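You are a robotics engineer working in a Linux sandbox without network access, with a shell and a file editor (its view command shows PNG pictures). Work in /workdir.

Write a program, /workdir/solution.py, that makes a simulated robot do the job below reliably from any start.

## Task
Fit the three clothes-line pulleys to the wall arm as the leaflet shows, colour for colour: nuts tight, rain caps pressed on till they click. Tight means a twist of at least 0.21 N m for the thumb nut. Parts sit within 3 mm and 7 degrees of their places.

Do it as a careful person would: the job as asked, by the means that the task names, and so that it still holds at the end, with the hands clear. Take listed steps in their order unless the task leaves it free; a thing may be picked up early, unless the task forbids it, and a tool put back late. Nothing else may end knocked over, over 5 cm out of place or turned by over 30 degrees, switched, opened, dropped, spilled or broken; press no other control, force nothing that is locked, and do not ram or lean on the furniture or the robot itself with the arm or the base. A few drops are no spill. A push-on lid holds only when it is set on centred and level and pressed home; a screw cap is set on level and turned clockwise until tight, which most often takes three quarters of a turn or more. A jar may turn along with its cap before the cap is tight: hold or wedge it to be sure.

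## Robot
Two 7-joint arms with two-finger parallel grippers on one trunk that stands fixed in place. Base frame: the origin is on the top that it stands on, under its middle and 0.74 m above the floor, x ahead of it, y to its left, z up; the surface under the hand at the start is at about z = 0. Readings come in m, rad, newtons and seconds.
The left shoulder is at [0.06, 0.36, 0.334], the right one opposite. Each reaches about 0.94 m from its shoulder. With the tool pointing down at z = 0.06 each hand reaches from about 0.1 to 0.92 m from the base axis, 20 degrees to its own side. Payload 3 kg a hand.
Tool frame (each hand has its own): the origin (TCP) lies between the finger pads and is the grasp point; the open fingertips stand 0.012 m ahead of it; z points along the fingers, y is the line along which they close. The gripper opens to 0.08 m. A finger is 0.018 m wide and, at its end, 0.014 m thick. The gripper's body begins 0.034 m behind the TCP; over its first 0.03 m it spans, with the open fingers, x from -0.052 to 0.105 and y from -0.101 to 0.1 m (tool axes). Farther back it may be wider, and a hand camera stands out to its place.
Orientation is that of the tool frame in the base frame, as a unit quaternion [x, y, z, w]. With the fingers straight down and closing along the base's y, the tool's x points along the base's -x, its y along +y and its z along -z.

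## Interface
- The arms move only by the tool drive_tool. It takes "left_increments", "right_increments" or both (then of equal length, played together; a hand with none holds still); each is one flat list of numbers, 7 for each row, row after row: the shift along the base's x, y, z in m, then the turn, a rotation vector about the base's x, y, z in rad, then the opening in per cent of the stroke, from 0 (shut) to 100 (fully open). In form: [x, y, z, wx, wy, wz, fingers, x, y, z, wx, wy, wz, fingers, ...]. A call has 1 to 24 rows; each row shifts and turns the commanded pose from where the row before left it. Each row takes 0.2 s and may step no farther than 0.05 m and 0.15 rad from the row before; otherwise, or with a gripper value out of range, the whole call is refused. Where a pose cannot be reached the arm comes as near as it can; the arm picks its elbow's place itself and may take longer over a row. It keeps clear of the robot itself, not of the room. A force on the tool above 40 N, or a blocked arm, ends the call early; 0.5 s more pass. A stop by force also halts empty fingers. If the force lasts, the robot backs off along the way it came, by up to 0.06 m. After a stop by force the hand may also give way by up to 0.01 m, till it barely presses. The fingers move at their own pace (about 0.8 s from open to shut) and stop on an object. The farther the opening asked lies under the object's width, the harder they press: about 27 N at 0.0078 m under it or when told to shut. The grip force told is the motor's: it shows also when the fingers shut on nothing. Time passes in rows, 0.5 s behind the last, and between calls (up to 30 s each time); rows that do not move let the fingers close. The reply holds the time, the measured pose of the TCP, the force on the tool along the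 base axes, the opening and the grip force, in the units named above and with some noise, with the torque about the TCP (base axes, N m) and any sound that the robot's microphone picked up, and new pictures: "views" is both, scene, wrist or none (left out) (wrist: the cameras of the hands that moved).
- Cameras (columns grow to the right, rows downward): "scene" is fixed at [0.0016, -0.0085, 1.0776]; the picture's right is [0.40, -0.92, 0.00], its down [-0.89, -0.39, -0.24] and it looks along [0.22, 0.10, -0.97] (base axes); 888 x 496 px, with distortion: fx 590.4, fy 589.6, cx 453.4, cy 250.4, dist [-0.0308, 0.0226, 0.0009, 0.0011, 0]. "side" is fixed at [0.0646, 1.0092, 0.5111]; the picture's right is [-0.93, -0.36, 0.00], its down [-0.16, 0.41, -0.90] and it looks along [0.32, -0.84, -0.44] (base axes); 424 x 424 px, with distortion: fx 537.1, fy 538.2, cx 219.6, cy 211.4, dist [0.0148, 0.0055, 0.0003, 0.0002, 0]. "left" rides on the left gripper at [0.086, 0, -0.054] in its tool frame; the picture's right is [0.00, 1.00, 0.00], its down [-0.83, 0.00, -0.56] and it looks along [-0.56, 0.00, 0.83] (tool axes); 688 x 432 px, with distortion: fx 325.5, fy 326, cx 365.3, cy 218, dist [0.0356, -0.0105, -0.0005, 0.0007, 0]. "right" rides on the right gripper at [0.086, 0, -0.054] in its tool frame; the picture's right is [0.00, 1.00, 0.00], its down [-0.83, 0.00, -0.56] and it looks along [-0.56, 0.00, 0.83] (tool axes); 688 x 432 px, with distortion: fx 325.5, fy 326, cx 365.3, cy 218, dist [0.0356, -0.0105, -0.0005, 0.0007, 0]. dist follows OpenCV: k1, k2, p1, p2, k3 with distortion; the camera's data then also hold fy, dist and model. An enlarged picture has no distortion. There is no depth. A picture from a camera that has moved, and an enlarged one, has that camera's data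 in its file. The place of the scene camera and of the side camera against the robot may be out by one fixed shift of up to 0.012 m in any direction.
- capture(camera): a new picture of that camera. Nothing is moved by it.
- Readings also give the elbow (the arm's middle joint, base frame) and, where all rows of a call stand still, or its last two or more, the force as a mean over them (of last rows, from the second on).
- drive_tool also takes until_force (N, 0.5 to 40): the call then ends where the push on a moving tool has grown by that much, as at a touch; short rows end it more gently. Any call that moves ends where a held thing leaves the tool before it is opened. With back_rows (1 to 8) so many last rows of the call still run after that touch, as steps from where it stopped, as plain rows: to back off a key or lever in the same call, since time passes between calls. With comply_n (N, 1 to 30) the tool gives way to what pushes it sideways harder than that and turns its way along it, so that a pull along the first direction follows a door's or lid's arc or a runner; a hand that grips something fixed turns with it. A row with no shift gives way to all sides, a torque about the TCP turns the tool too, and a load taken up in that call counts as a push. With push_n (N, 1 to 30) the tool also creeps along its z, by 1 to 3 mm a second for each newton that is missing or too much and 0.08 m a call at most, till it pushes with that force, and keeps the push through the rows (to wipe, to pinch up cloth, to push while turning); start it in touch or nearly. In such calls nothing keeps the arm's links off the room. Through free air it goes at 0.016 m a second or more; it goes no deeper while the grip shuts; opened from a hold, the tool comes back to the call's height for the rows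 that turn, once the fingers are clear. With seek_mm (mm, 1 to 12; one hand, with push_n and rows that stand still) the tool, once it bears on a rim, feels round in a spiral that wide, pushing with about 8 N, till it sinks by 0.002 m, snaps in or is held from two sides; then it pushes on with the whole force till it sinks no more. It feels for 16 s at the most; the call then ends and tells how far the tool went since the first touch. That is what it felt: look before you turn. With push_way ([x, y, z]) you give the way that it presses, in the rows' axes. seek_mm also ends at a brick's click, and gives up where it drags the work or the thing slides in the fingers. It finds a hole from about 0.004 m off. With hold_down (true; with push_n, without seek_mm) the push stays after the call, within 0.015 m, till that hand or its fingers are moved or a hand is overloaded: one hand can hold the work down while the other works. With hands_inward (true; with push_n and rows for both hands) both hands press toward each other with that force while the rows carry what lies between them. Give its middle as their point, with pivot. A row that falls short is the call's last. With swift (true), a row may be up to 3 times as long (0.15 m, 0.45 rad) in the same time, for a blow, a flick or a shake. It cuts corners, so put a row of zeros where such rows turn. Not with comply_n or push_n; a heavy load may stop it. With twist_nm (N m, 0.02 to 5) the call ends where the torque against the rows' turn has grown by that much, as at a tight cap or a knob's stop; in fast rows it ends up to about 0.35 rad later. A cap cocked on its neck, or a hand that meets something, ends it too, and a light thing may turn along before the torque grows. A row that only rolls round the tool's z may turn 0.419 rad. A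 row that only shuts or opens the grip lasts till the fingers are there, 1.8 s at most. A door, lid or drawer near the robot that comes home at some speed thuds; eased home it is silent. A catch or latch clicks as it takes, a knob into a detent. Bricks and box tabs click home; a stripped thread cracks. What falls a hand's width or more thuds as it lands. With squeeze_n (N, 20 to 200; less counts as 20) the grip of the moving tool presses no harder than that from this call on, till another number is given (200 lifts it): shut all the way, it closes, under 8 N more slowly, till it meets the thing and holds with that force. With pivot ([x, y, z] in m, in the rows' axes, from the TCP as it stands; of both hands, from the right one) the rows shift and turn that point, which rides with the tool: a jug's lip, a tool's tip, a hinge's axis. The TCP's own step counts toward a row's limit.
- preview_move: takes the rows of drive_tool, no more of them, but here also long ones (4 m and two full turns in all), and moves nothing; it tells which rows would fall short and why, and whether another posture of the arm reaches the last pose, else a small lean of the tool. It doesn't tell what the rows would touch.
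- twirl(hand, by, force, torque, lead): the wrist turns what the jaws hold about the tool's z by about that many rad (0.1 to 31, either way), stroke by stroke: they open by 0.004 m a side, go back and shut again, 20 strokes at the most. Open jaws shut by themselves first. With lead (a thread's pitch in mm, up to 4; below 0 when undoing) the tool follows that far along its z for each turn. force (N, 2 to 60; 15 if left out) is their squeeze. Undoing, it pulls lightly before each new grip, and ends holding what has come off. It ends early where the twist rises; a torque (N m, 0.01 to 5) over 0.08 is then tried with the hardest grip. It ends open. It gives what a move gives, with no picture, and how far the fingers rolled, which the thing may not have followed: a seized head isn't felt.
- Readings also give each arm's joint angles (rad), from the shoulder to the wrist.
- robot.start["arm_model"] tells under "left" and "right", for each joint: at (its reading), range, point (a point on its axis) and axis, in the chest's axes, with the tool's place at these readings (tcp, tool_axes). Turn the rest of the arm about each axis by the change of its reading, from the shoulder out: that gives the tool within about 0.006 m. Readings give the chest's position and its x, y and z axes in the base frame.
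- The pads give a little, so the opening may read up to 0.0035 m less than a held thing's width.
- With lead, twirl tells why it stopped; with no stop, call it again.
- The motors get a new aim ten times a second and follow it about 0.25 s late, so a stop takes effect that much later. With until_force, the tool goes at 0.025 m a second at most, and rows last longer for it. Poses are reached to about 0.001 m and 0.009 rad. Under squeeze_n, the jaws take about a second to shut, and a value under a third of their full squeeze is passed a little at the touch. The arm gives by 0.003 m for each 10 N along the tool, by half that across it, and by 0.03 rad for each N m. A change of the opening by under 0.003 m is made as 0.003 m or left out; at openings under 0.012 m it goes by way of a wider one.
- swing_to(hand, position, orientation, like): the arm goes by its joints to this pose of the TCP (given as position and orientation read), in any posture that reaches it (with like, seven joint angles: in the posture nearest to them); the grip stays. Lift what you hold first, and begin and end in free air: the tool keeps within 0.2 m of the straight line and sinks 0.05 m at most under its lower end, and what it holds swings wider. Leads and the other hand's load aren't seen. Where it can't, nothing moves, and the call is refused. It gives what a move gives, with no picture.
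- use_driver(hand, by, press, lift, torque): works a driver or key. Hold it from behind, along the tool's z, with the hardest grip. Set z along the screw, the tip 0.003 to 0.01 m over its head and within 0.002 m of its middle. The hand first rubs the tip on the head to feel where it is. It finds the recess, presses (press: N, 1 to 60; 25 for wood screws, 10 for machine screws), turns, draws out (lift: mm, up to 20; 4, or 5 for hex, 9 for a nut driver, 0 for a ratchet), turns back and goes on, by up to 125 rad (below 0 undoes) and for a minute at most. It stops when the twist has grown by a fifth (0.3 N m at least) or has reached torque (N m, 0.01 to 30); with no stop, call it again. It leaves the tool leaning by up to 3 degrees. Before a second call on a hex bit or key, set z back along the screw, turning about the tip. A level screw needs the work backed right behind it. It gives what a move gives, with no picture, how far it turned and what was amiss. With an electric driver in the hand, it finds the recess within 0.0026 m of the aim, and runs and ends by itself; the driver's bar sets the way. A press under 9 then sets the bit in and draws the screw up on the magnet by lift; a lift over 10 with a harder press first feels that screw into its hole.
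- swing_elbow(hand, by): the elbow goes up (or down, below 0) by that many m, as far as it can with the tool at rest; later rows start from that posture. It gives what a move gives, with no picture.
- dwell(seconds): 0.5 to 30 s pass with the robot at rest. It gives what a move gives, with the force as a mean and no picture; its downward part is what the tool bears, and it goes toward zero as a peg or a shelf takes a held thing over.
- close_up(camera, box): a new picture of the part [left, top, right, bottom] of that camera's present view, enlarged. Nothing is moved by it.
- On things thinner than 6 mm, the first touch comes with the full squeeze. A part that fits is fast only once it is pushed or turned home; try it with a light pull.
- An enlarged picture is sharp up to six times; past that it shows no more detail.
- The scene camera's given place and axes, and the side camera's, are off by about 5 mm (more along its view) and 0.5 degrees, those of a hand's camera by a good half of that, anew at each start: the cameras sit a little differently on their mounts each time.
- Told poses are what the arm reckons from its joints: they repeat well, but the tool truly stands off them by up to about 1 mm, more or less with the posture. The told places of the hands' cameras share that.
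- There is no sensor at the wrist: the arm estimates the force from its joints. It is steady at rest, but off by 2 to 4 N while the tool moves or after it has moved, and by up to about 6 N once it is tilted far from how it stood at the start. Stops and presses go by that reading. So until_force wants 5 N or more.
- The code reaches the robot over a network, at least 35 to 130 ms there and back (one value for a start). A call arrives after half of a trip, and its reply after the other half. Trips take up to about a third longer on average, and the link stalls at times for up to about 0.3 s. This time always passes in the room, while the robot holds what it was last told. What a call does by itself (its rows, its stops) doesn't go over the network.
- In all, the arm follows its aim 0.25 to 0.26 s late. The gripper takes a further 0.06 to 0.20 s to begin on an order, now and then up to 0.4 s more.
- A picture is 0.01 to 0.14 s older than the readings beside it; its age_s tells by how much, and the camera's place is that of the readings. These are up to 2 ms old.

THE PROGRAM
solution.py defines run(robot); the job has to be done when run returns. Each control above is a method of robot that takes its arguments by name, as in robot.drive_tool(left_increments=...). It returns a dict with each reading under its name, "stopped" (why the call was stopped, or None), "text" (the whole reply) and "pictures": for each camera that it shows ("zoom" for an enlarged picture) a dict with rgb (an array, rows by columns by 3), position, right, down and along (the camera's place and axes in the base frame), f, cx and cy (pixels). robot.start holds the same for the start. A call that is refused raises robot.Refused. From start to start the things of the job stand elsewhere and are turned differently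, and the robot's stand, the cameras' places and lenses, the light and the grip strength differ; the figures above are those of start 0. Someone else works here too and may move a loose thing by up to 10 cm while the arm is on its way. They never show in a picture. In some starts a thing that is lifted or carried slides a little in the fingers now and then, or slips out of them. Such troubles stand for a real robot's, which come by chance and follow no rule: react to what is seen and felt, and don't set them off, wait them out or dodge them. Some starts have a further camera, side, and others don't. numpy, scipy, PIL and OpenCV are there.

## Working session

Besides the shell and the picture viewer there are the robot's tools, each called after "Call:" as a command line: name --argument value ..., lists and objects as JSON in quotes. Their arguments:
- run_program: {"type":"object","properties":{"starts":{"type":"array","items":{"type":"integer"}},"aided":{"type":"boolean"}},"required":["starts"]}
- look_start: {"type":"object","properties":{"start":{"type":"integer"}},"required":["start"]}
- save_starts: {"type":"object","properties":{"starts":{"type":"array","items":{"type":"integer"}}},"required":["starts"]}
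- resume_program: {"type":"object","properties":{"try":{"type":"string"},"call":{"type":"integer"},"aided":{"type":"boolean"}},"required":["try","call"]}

Start 0 reads:
time: 0.0
left_position: [0.5151, 0.1945, 0.2953]
left_orientation: [0.001, 1.0, 0.0, 0.0]
left_contact_force: [0.0, 0.0, 0.0]
left_wrist_torque: [0.0, 0.0, 0.0]
left_finger_gap: 0.08
left_gripper_force: 0.0
left_joint angles: [0.234, -0.147, 0.112, 2.337, 0.021, 0.949, 0.333]
left_elbow: [0.0918, 0.3429, 0.6589]
right_position: [0.5535, -0.2481, 0.3061]
right_orientation: [0.0, 1.0, 0.0, 0.0]
right_contact_force: [0.0, 0.0, 0.0]
right_wrist_torque: [0.0, 0.0, 0.0]
right_finger_gap: 0.08
right_gripper_force: 0.2
right_joint angles: [0.122, -0.094, 0.099, 2.25, 0.01, 0.986, 0.215]
right_elbow: [0.1099, -0.346, 0.6558]
chest position: [-0.0, 0.0001, 0.3343]
chest axes: [[1.0, -0.0004, 0.0], [0.0004, 1.0, 0.0], [0.0, 0.0, 1.0]]
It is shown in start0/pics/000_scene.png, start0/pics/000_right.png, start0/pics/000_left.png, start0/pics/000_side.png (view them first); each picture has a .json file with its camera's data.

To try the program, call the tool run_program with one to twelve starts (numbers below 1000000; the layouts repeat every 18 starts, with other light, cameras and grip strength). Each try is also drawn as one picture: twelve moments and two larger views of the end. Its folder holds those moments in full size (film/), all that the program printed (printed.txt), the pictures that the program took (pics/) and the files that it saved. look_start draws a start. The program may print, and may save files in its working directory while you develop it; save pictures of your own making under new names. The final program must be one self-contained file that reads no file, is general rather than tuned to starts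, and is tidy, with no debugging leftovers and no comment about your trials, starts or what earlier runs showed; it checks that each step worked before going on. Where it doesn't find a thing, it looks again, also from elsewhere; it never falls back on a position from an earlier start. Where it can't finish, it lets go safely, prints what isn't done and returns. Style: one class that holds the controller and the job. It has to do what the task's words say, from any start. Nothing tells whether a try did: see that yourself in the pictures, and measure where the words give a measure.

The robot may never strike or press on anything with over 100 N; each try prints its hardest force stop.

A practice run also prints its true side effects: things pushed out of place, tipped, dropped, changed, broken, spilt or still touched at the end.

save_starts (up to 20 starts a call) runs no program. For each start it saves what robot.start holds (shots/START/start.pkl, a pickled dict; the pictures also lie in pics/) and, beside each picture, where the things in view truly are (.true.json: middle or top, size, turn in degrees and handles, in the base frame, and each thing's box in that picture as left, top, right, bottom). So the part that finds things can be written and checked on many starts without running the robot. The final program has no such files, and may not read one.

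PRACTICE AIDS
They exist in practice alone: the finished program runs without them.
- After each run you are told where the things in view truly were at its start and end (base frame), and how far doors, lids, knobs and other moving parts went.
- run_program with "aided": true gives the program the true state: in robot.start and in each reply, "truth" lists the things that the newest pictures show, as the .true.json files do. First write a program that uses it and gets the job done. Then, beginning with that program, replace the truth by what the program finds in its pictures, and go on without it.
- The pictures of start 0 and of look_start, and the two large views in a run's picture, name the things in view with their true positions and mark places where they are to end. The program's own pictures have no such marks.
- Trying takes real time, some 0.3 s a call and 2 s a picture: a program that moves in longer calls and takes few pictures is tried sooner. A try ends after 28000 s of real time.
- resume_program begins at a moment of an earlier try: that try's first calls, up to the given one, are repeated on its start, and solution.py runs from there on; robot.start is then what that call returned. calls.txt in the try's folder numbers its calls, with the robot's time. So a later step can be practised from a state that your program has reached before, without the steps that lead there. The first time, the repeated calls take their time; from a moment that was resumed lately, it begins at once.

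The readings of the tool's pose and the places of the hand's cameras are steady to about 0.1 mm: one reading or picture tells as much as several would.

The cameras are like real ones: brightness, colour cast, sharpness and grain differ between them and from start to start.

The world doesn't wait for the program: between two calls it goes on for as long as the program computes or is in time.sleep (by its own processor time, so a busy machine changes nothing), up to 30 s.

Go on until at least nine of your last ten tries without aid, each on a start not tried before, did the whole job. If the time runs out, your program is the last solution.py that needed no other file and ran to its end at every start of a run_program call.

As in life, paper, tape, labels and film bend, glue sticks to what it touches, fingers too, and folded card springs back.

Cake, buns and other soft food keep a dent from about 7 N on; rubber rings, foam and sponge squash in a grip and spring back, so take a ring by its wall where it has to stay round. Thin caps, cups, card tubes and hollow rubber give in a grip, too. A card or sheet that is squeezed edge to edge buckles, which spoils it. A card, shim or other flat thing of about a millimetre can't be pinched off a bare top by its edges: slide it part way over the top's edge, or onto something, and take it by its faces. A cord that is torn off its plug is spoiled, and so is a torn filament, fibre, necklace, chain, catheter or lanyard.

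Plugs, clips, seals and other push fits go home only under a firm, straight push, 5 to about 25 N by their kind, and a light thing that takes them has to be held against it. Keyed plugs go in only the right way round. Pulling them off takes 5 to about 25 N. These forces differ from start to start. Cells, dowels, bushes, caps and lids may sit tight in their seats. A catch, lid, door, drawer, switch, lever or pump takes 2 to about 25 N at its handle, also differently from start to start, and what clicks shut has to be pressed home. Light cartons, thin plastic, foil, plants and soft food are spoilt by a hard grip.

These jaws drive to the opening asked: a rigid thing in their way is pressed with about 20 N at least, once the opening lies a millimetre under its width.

```bash
cd /workdir; ls -laR . | head -60; cat start0/pics/*.json; nproc; free -g; python3 -c "import cv2, scipy, numpy; print(cv2.__version__, scipy.__version__, numpy.__version__)"
```

```text
.:
total 16
drwxr-xr-x  4 agent agent 4096 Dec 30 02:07 .
drwxr-xr-x 22 root  root  4096 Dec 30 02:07 ..
drwxr-xr-x  2 agent agent 4096 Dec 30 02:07 pics
drwxr-xr-x  3 agent agent 4096 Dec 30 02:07 start0

./pics:
total 8
drwxr-xr-x 2 agent agent 4096 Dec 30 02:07 .
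drwxr-xr-x 4 agent agent 4096 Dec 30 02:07 ..

./start0:
total 12
drwxr-xr-x 3 agent agent 4096 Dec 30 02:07 .
drwxr-xr-x 4 agent agent 4096 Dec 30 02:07 ..
drwxr-xr-x 2 agent agent 4096 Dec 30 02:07 pics

./start0/pics:
total 1620
drwxr-xr-x 2 agent agent   4096 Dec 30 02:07 .
drwxr-xr-x 3 agent agent   4096 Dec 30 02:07 ..
-rw-r--r-- 1 agent agent    275 Jan  1  1970 000_left.json
-rw-r--r-- 1 agent agent 357668 Jan  1  1970 000_left.png
-rw-r--r-- 1 agent agent    274 Jan  1  1970 000_right.json
-rw-r--r-- 1 agent agent 366464 Jan  1  1970 000_right.png
-rw-r--r-- 1 agent agent    277 Jan  1  1970 000_scene.json
-rw-r--r-- 1 agent agent 609313 Jan  1  1970 000_scene.png
-rw-r--r-- 1 agent agent    274 Jan  1  1970 000_side.json
-rw-r--r-- 1 agent agent 293030 Jan  1  1970 000_side.png
{"position": [0.4287, 0.1941, 0.3492], "right": [0.0017, 1.0, 0.0008], "down": [0.8263, -0.0019, 0.5633], "along": [0.5633, -0.0003, -0.8263], "f": 325.5, "cx": 365.3, "cy": 218.0, "fy": 326.0, "dist": [0.0356, -0.0105, -0.0005, 0.0007, 0], "model": "radial", "age_s": 0.028}{"position": [0.467, -0.248, 0.3603], "right": [0.0016, 1.0, 0.0006], "down": [0.8262, -0.0017, 0.5632], "along": [0.5632, -0.0004, -0.8262], "f": 325.5, "cx": 365.3, "cy": 218.0, "fy": 326.0, "dist": [0.0356, -0.0105, -0.0005, 0.0007, 0], "model": "radial", "age_s": 0.035}{"position": [0.0016, -0.0085, 1.0776], "right": [0.3997, -0.9167, 0.0], "down": [-0.8902, -0.3881, -0.2386], "along": [0.2187, 0.0954, -0.9711], "f": 590.4, "cx": 453.4, "cy": 250.4, "fy": 589.6, "dist": [-0.0308, 0.0226, 0.0009, 0.0011, 0], "model": "radial", "age_s": 0.091}{"position": [0.0646, 1.0092, 0.5111], "right": [-0.9336, -0.3582, 0.0], "down": [-0.1584, 0.4127, -0.897], "along": [0.3213, -0.8374, -0.4421], "f": 537.1, "cx": 219.6, "cy":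 211.4, "fy": 538.2, "dist": [0.0148, 0.0055, 0.0003, 0.0002, 0], "model": "radial", "age_s": 0.08}2
               total        used        free      shared  buff/cache   available
Mem:               3           0           3           0           0           3
Swap:              0           0           0
4.12.0 1.16.1 2.3.5
```

View /workdir/start0/pics/000_scene.png

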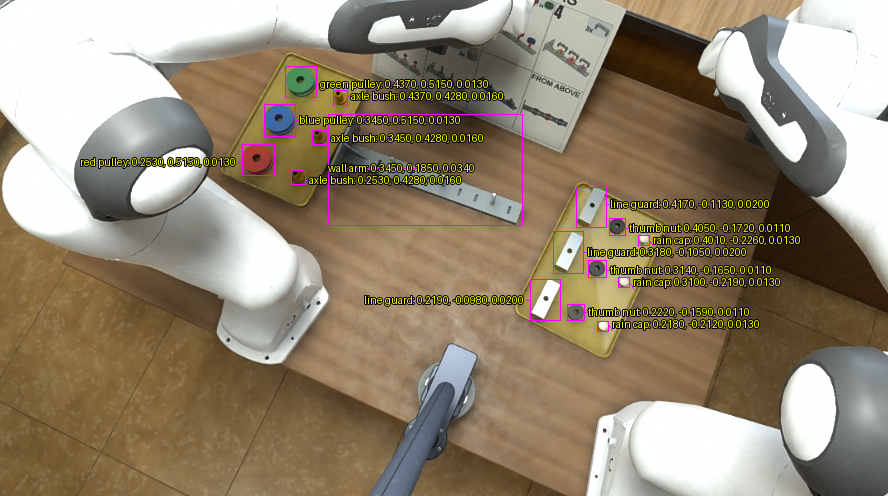

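View /workdir/start0/pics/000_right.png

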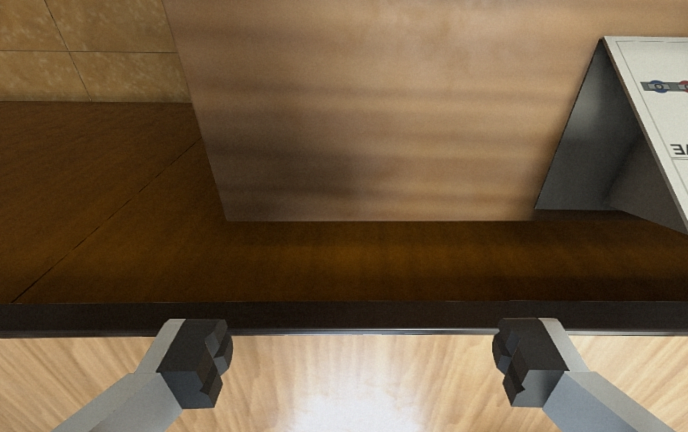

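View /workdir/start0/pics/000_left.png

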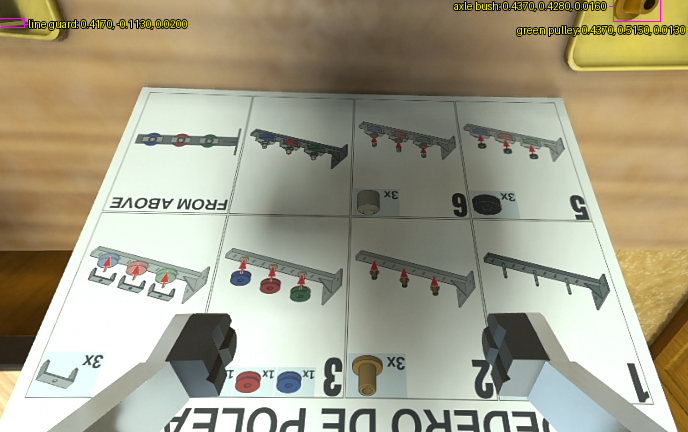

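View /workdir/start0/pics/000_side.png

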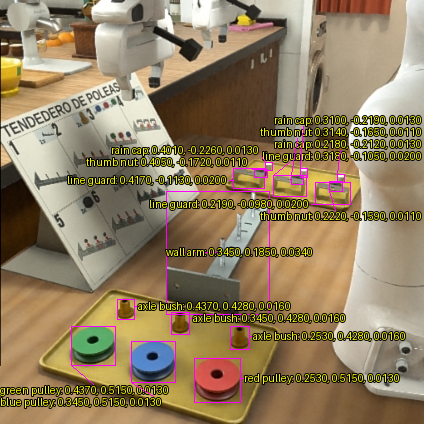

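Call:
save_starts --starts '[0,1,2,3,4,5,6,7,8,9,10,11,12,13,14,15,16,17]'

```text
shots/0: start.pkl, pics/000_scene.true.json, pics/000_right.true.json, pics/000_left.true.json, pics/000_side.true.json
shots/1: start.pkl, pics/000_scene.true.json, pics/000_right.true.json, pics/000_left.true.json, pics/000_side.true.json
shots/2: start.pkl, pics/000_scene.true.json, pics/000_right.true.json, pics/000_left.true.json, pics/000_side.true.json
shots/3: start.pkl, pics/000_scene.true.json, pics/000_right.true.json, pics/000_left.true.json, pics/000_side.true.json
shots/4: start.pkl, pics/000_scene.true.json, pics/000_right.true.json, pics/000_left.true.json, pics/000_side.true.json
shots/5: start.pkl, pics/000_scene.true.json, pics/000_right.true.json, pics/000_left.true.json, pics/000_side.true.json
shots/6: start.pkl, pics/000_scene.true.json, pics/000_right.true.json, pics/000_left.true.json, pics/000_side.true.json
shots/7: start.pkl, pics/000_scene.true.json, pics/000_right.true.json, pics/000_left.true.json, pics/000_side.true.json
shots/8: start.pkl, pics/000_scene.true.json, pics/000_right.true.json, pics/000_left.true.json, pics/000_side.true.json
shots/9: start.pkl, pics/000_scene.true.json, pics/000_right.true.json, pics/000_left.true.json, pics/000_side.true.json
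shots/10: start.pkl, pics/000_scene.true.json, pics/000_right.true.json, pics/000_left.true.json, pics/000_side.true.json
shots/11: start.pkl, pics/000_scene.true.json, pics/000_right.true.json, pics/000_left.true.json, pics/000_side.true.json
shots/12: start.pkl, pics/000_scene.true.json, pics/000_right.true.json, pics/000_left.true.json, pics/000_side.true.json
shots/13: start.pkl, pics/000_scene.true.json, pics/000_right.true.json, pics/000_left.true.json, pics/000_side.true.json
shots/14: start.pkl, pics/000_scene.true.json, pics/000_right.true.json, pics/000_left.true.json, pics/000_side.true.json
shots/15: start.pkl, pics/000_scene.true.json, pics/000_right.true.json, pics/000_left.true.json, pics/000_side.true.json
shots/16: start.pkl, pics/000_scene.true.json, pics/000_right.true.json, pics/000_left.true.json, pics/000_side.true.json
shots/17: start.pkl, pics/000_scene.true.json, pics/000_right.true.json, pics/000_left.true.json, pics/000_side.true.json
```

```bash
cd /workdir; ls shots/0 shots/0/pics; cat shots/0/pics/000_scene.true.json; echo; python3 -c "
import pickle
d=pickle.load(open('shots/0/start.pkl','rb'))
for k,v in d.items():
    if k=='pictures':
        for c,p in v.items():
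            print(c,{a:(b if a!='rgb' else b.shape) for a,b in p.items()})
    else: print(k,repr(v))
"
```

```text
shots/0:
pics
start.pkl

shots/0/pics:
000_left.json
000_left.png
000_left.true.json
000_right.json
000_right.png
000_right.true.json
000_scene.json
000_scene.png
000_scene.true.json
000_side.json
000_side.png
000_side.true.json
{"time_s": 0.0, "things": [{"name": "wall arm", "centre": [0.345, 0.185, 0.034], "size": [0.36, 0.12, 0.068], "yaw": -87.0, "tilt": 0, "foot_top_z": [0.0, 0.068], "box": [328, 114, 522, 225]}, {"name": "axle bush", "centre": [0.253, 0.428, 0.016], "size": [0.026, 0.026, 0.024], "yaw": -90.0, "tilt": 0, "foot_top_z": [0.004, 0.028], "box": [291, 170, 305, 184]}, {"name": "green pulley", "centre": [0.437, 0.515, 0.013], "size": [0.058, 0.058, 0.018], "yaw": -90.0, "tilt": 0, "foot_top_z": [0.004, 0.022], "box": [285, 66, 316, 97]}, {"name": "line guard", "centre": [0.219, -0.098, 0.02], "size": [0.07, 0.024, 0.032], "yaw": -4.0, "tilt": 0, "foot_top_z": [0.004, 0.036], "box": [530, 279, 560, 320]}, {"name": "axle bush", "centre": [0.345, 0.428, 0.016], "size": [0.026, 0.026, 0.024], "yaw": -90.0, "tilt": 0, "foot_top_z": [0.004, 0.028], "box": [312, 130, 327, 144]}, {"name": "red pulley", "centre": [0.253, 0.515, 0.013], "size": [0.058, 0.058, 0.018], "yaw": -90.0, "tilt": 0, "foot_top_z": [0.004, 0.022], "box": [242, 144, 274, 175]}, {"name": "line guard", "centre": [0.318, -0.105, 0.02], "size": [0.07, 0.024, 0.032], "yaw": -4.0, "tilt": 0, "foot_top_z": [0.004, 0.036], "box": [553, 231, 583, 273]}, {"name": "axle bush", "centre": [0.437, 0.428, 0.016], "size": [0.026, 0.026, 0.024], "yaw": -90.0, "tilt": 0, "foot_top_z": [0.004, 0.028], "box": [333, 90, 347, 105]}, {"name": "blue pulley", "centre": [0.345, 0.515, 0.013], "size": [0.058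, 0.058, 0.018], "yaw": -90.0, "tilt": 0, "foot_top_z": [0.004, 0.022], "box": [264, 104, 295, 136]}, {"name": "line guard", "centre": [0.417, -0.113, 0.02], "size": [0.07, 0.024, 0.032], "yaw": -4.0, "tilt": 0, "foot_top_z": [0.004, 0.036], "box": [576, 187, 606, 227]}, {"name": "thumb nut", "centre": [0.222, -0.159, 0.011], "size": [0.03, 0.03, 0.014], "yaw": -94.0, "tilt": 0, "foot_top_z": [0.004, 0.018], "box": [567, 304, 584, 320]}, {"name": "rain cap", "centre": [0.218, -0.212, 0.013], "size": [0.016, 0.016, 0.017], "yaw": -94.0, "tilt": 0, "foot_top_z": [0.004, 0.021], "box": [597, 321, 608, 331]}, {"name": "thumb nut", "centre": [0.314, -0.165, 0.011], "size": [0.03, 0.03, 0.014], "yaw": -94.0, "tilt": 0, "foot_top_z": [0.004, 0.018], "box": [588, 260, 606, 277]}, {"name": "rain cap", "centre": [0.31, -0.219, 0.013], "size": [0.016, 0.016, 0.017], "yaw": -94.0, "tilt": 0, "foot_top_z": [0.004, 0.021], "box": [618, 277, 629, 287]}, {"name": "thumb nut", "centre": [0.405, -0.172, 0.011], "size": [0.03, 0.03, 0.014], "yaw": -94.0, "tilt": 0, "foot_top_z": [0.004, 0.018], "box": [609, 218, 625, 235]}, {"name": "rain cap", "centre": [0.401, -0.226, 0.013], "size": [0.016, 0.016, 0.017], "yaw": -94.0, "tilt": 0, "foot_top_z": [0.004, 0.021], "box": [638, 235, 649, 245]}]}
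stopped None
text 'time: 0.0\nleft_position: [0.5151, 0.1945, 0.2953]\nleft_orientation: [0.001, 1.0, 0.0, 0.0]\nleft_contact_force: [0.0, 0.0, 0.0]\nleft_wrist_torque: [0.0, 0.0, 0.0]\nleft_finger_gap: 0.08\nleft_gripper_force: 0.0\nleft_joint angles: [0.234, -0.147, 0.112, 2.337, 0.021, 0.949, 0.333]\nleft_elbow: [0.0918, 0.3429, 0.6589]\nright_position: [0.5535, -0.2481, 0.3061]\nright_orientation: [0.0, 1.0, 0.0, 0.0]\nright_contact_force: [0.0, 0.0, 0.0]\nright_wrist_torque: [0.0, 0.0, 0.0]\nright_finger_gap: 0.08\nright_gripper_force: 0.2\nright_joint angles: [0.122, -0.094, 0.099, 2.25, 0.01, 0.986, 0.215]\nright_elbow: [0.1099, -0.346, 0.6558]\nchest position: [-0.0, 0.0001, 0.3343]\nchest axes: [[1.0, -0.0004, 0.0], [0.0004, 1.0, 0.0], [0.0, 0.0, 1.0]]'
time 0.0
left_position [0.5151, 0.1945, 0.2953]
left_orientation [0.001, 1.0, 0.0, 0.0]
left_contact_force [0.0, 0.0, 0.0]
left_wrist_torque [0.0, 0.0, 0.0]
left_finger_gap 0.08
left_gripper_force 0.0
left_joint angles [0.234, -0.147, 0.112, 2.337, 0.021, 0.949, 0.333]
left_elbow [0.0918, 0.3429, 0.6589]
right_position [0.5535, -0.2481, 0.3061]
right_orientation [0.0, 1.0, 0.0, 0.0]
right_contact_force [0.0, 0.0, 0.0]
right_wrist_torque [0.0, 0.0, 0.0]
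right_finger_gap 0.08
right_gripper_force 0.2
right_joint angles [0.122, -0.094, 0.099, 2.25, 0.01, 0.986, 0.215]
right_elbow [0.1099, -0.346, 0.6558]
chest position [-0.0, 0.0001, 0.3343]
chest axes [[1.0, -0.0004, 0.0], [0.0004, 1.0, 0.0], [0.0, 0.0, 1.0]]
scene {'position': array([ 0.0016, -0.0085,  1.0776]), 'right': array([ 0.3997, -0.9167,  0.    ]), 'down': array([-0.8902, -0.3881, -0.2386]), 'along': array([ 0.2187,  0.0954, -0.9711]), 'f': 590.4, 'cx': 453.4, 'cy': 250.4, 'fy': 589.6, 'dist': array([-0.0308,  0.0226,  0.0009,  0.0011,  0.    ]), 'model': 'radial', 'age_s': 0.091, 'rgb': (496, 888, 3)}
right {'position': array([ 0.467 , -0.248 ,  0.3603]), 'right': array([1.6e-03, 1.0e+00, 6.0e-04]), 'down': array([ 0.8262, -0.0017,  0.5632]), 'along': array([ 5.632e-01, -4.000e-04, -8.262e-01]), 'f': 325.5, 'cx': 365.3, 'cy': 218.0, 'fy': 326.0, 'dist': array([ 0.0356, -0.0105, -0.0005,  0.0007,  0.    ]), 'model': 'radial', 'age_s': 0.035, 'rgb': (432, 688, 3)}
left {'position': array([0.4287, 0.1941, 0.3492]), 'right': array([1.7e-03, 1.0e+00, 8.0e-04]), 'down': array([ 0.8263, -0.0019,  0.5633]), 'along': array([ 5.633e-01, -3.000e-04, -8.263e-01]), 'f': 325.5, 'cx': 365.3, 'cy': 218.0, 'fy': 326.0, 'dist': array([ 0.0356, -0.0105, -0.0005,  0.0007,  0.    ]), 'model': 'radial', 'age_s': 0.028, 'rgb': (432, 688, 3)}
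side {'position': array([0.0646, 1.0092, 0.5111]), 'right': array([-0.9336, -0.3582,  0.    ]), 'down': array([-0.1584,  0.4127, -0.897 ]), 'along': array([ 0.3213, -0.8374, -0.4421]), 'f': 537.1, 'cx': 219.6, 'cy': 211.4, 'fy': 538.2, 'dist': array([0.0148, 0.0055, 0.0003, 0.0002, 0.    ]), 'model': 'radial', 'age_s': 0.08, 'rgb': (424, 424, 3)}
arm_model {'left': {'at': [0.23405, -0.14643, 0.11222, 2.33752, 0.02007, 0.94963, 0.33266], 'range': [[-2.86234, 2.86234], [-1.72788, 1.72788], [-2.86234, 2.86234], [0.10472, 3.03687], [-2.86234, 2.86234], [-0.57596, 3.12414], [-3.64774, 2.07694]], 'point': [[0.06, 0.36, 0.0], [0.06, 0.36, 0.0], [0.0151, 0.3707, 0.3127], [0.0919, 0.3429, 0.3246], [0.4318, 0.2234, 0.1682], [0.4318, 0.2234, 0.1682], [0.515, 0.1946, 0.0613]], 'axis': [[0.0, 0.0, -1.0], [0.2319, 0.9727, 0.0], [0.142, -0.0338, -0.9893], [0.3382, 0.9409, 0.0164], [-0.7685, 0.2661, 0.5819], [0.3272, 0.945, 0.0], [-0.0001, 0.0001, 1.0]], 'slides': [False, False, False, False, False, False, False], 'tcp': [0.515, 0.1946, -0.0387], 'tool_axes': [[-1.0, 0.0007, -0.0001], [0.0007, 1.0, -0.0001], [0.0001, -0.0001, -1.0]]}, 'right': {'at': [0.12235, -0.0946, 0.09913, 2.2499, 0.011, 0.98576, 0.2152], 'range': [[-2.86234, 2.86234], [-1.72788, 1.72788], [-2.86234, 2.86234], [0.10472, 3.03687], [-2.86234, 2.86234], [-0.57596, 3.12414], [-3.64774, 2.07694]], 'point': [[0.06, -0.36, 0.0], [0.06, -0.36, 0.0], [0.0304, -0.3636, 0.3146], [0.1105, -0.3456, 0.3224], [0.4676, -0.2667, 0.1791], [0.4676, -0.2667, 0.1791], [0.5536, -0.2479, 0.0722]], 'axis': [[0.0, 0.0, 1.0], [-0.1221, 0.9925, 0.0], [-0.0938, -0.0115, 0.9955], [-0.2192, 0.9756, -0.0093], [0.8146, 0.1778, -0.5521], [-0.2133, 0.977, -0.0001], [0.0001, -0.0001, -1.0]], 'slides': [False, False, False, False, False, False, False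], 'tcp': [0.5536, -0.2479, -0.0278], 'tool_axes': [[-1.0, 0.0002, -0.0001], [0.0002, 1.0, -0.0001], [0.0001, -0.0001, -1.0]]}}
```

```bash
cd /workdir; mkdir -p dev; cat > dev/mont.py <<'EOF'
import pickle, numpy as np, cv2
for cam in ['scene','left','right']:
  for part in range(3):
    ims=[]
    for s in range(part*6,part*6+6):
        d=pickle.load(open(f'shots/{s}/start.pkl','rb'))
        im=np.ascontiguousarray(d['pictures'][cam]['rgb'][...,::-1])
        cv2.putText(im,str(s),(5,30),0,1,(0,0,255),2)
        ims.append(im)
    m=np.vstack([np.hstack(ims[i:i+2]) for i in range(0,6,2)])
    cv2.imwrite(f'dev/m_{cam}_{part}.png',m)
EOF
python3 dev/mont.py
```

```text
(no output)
```

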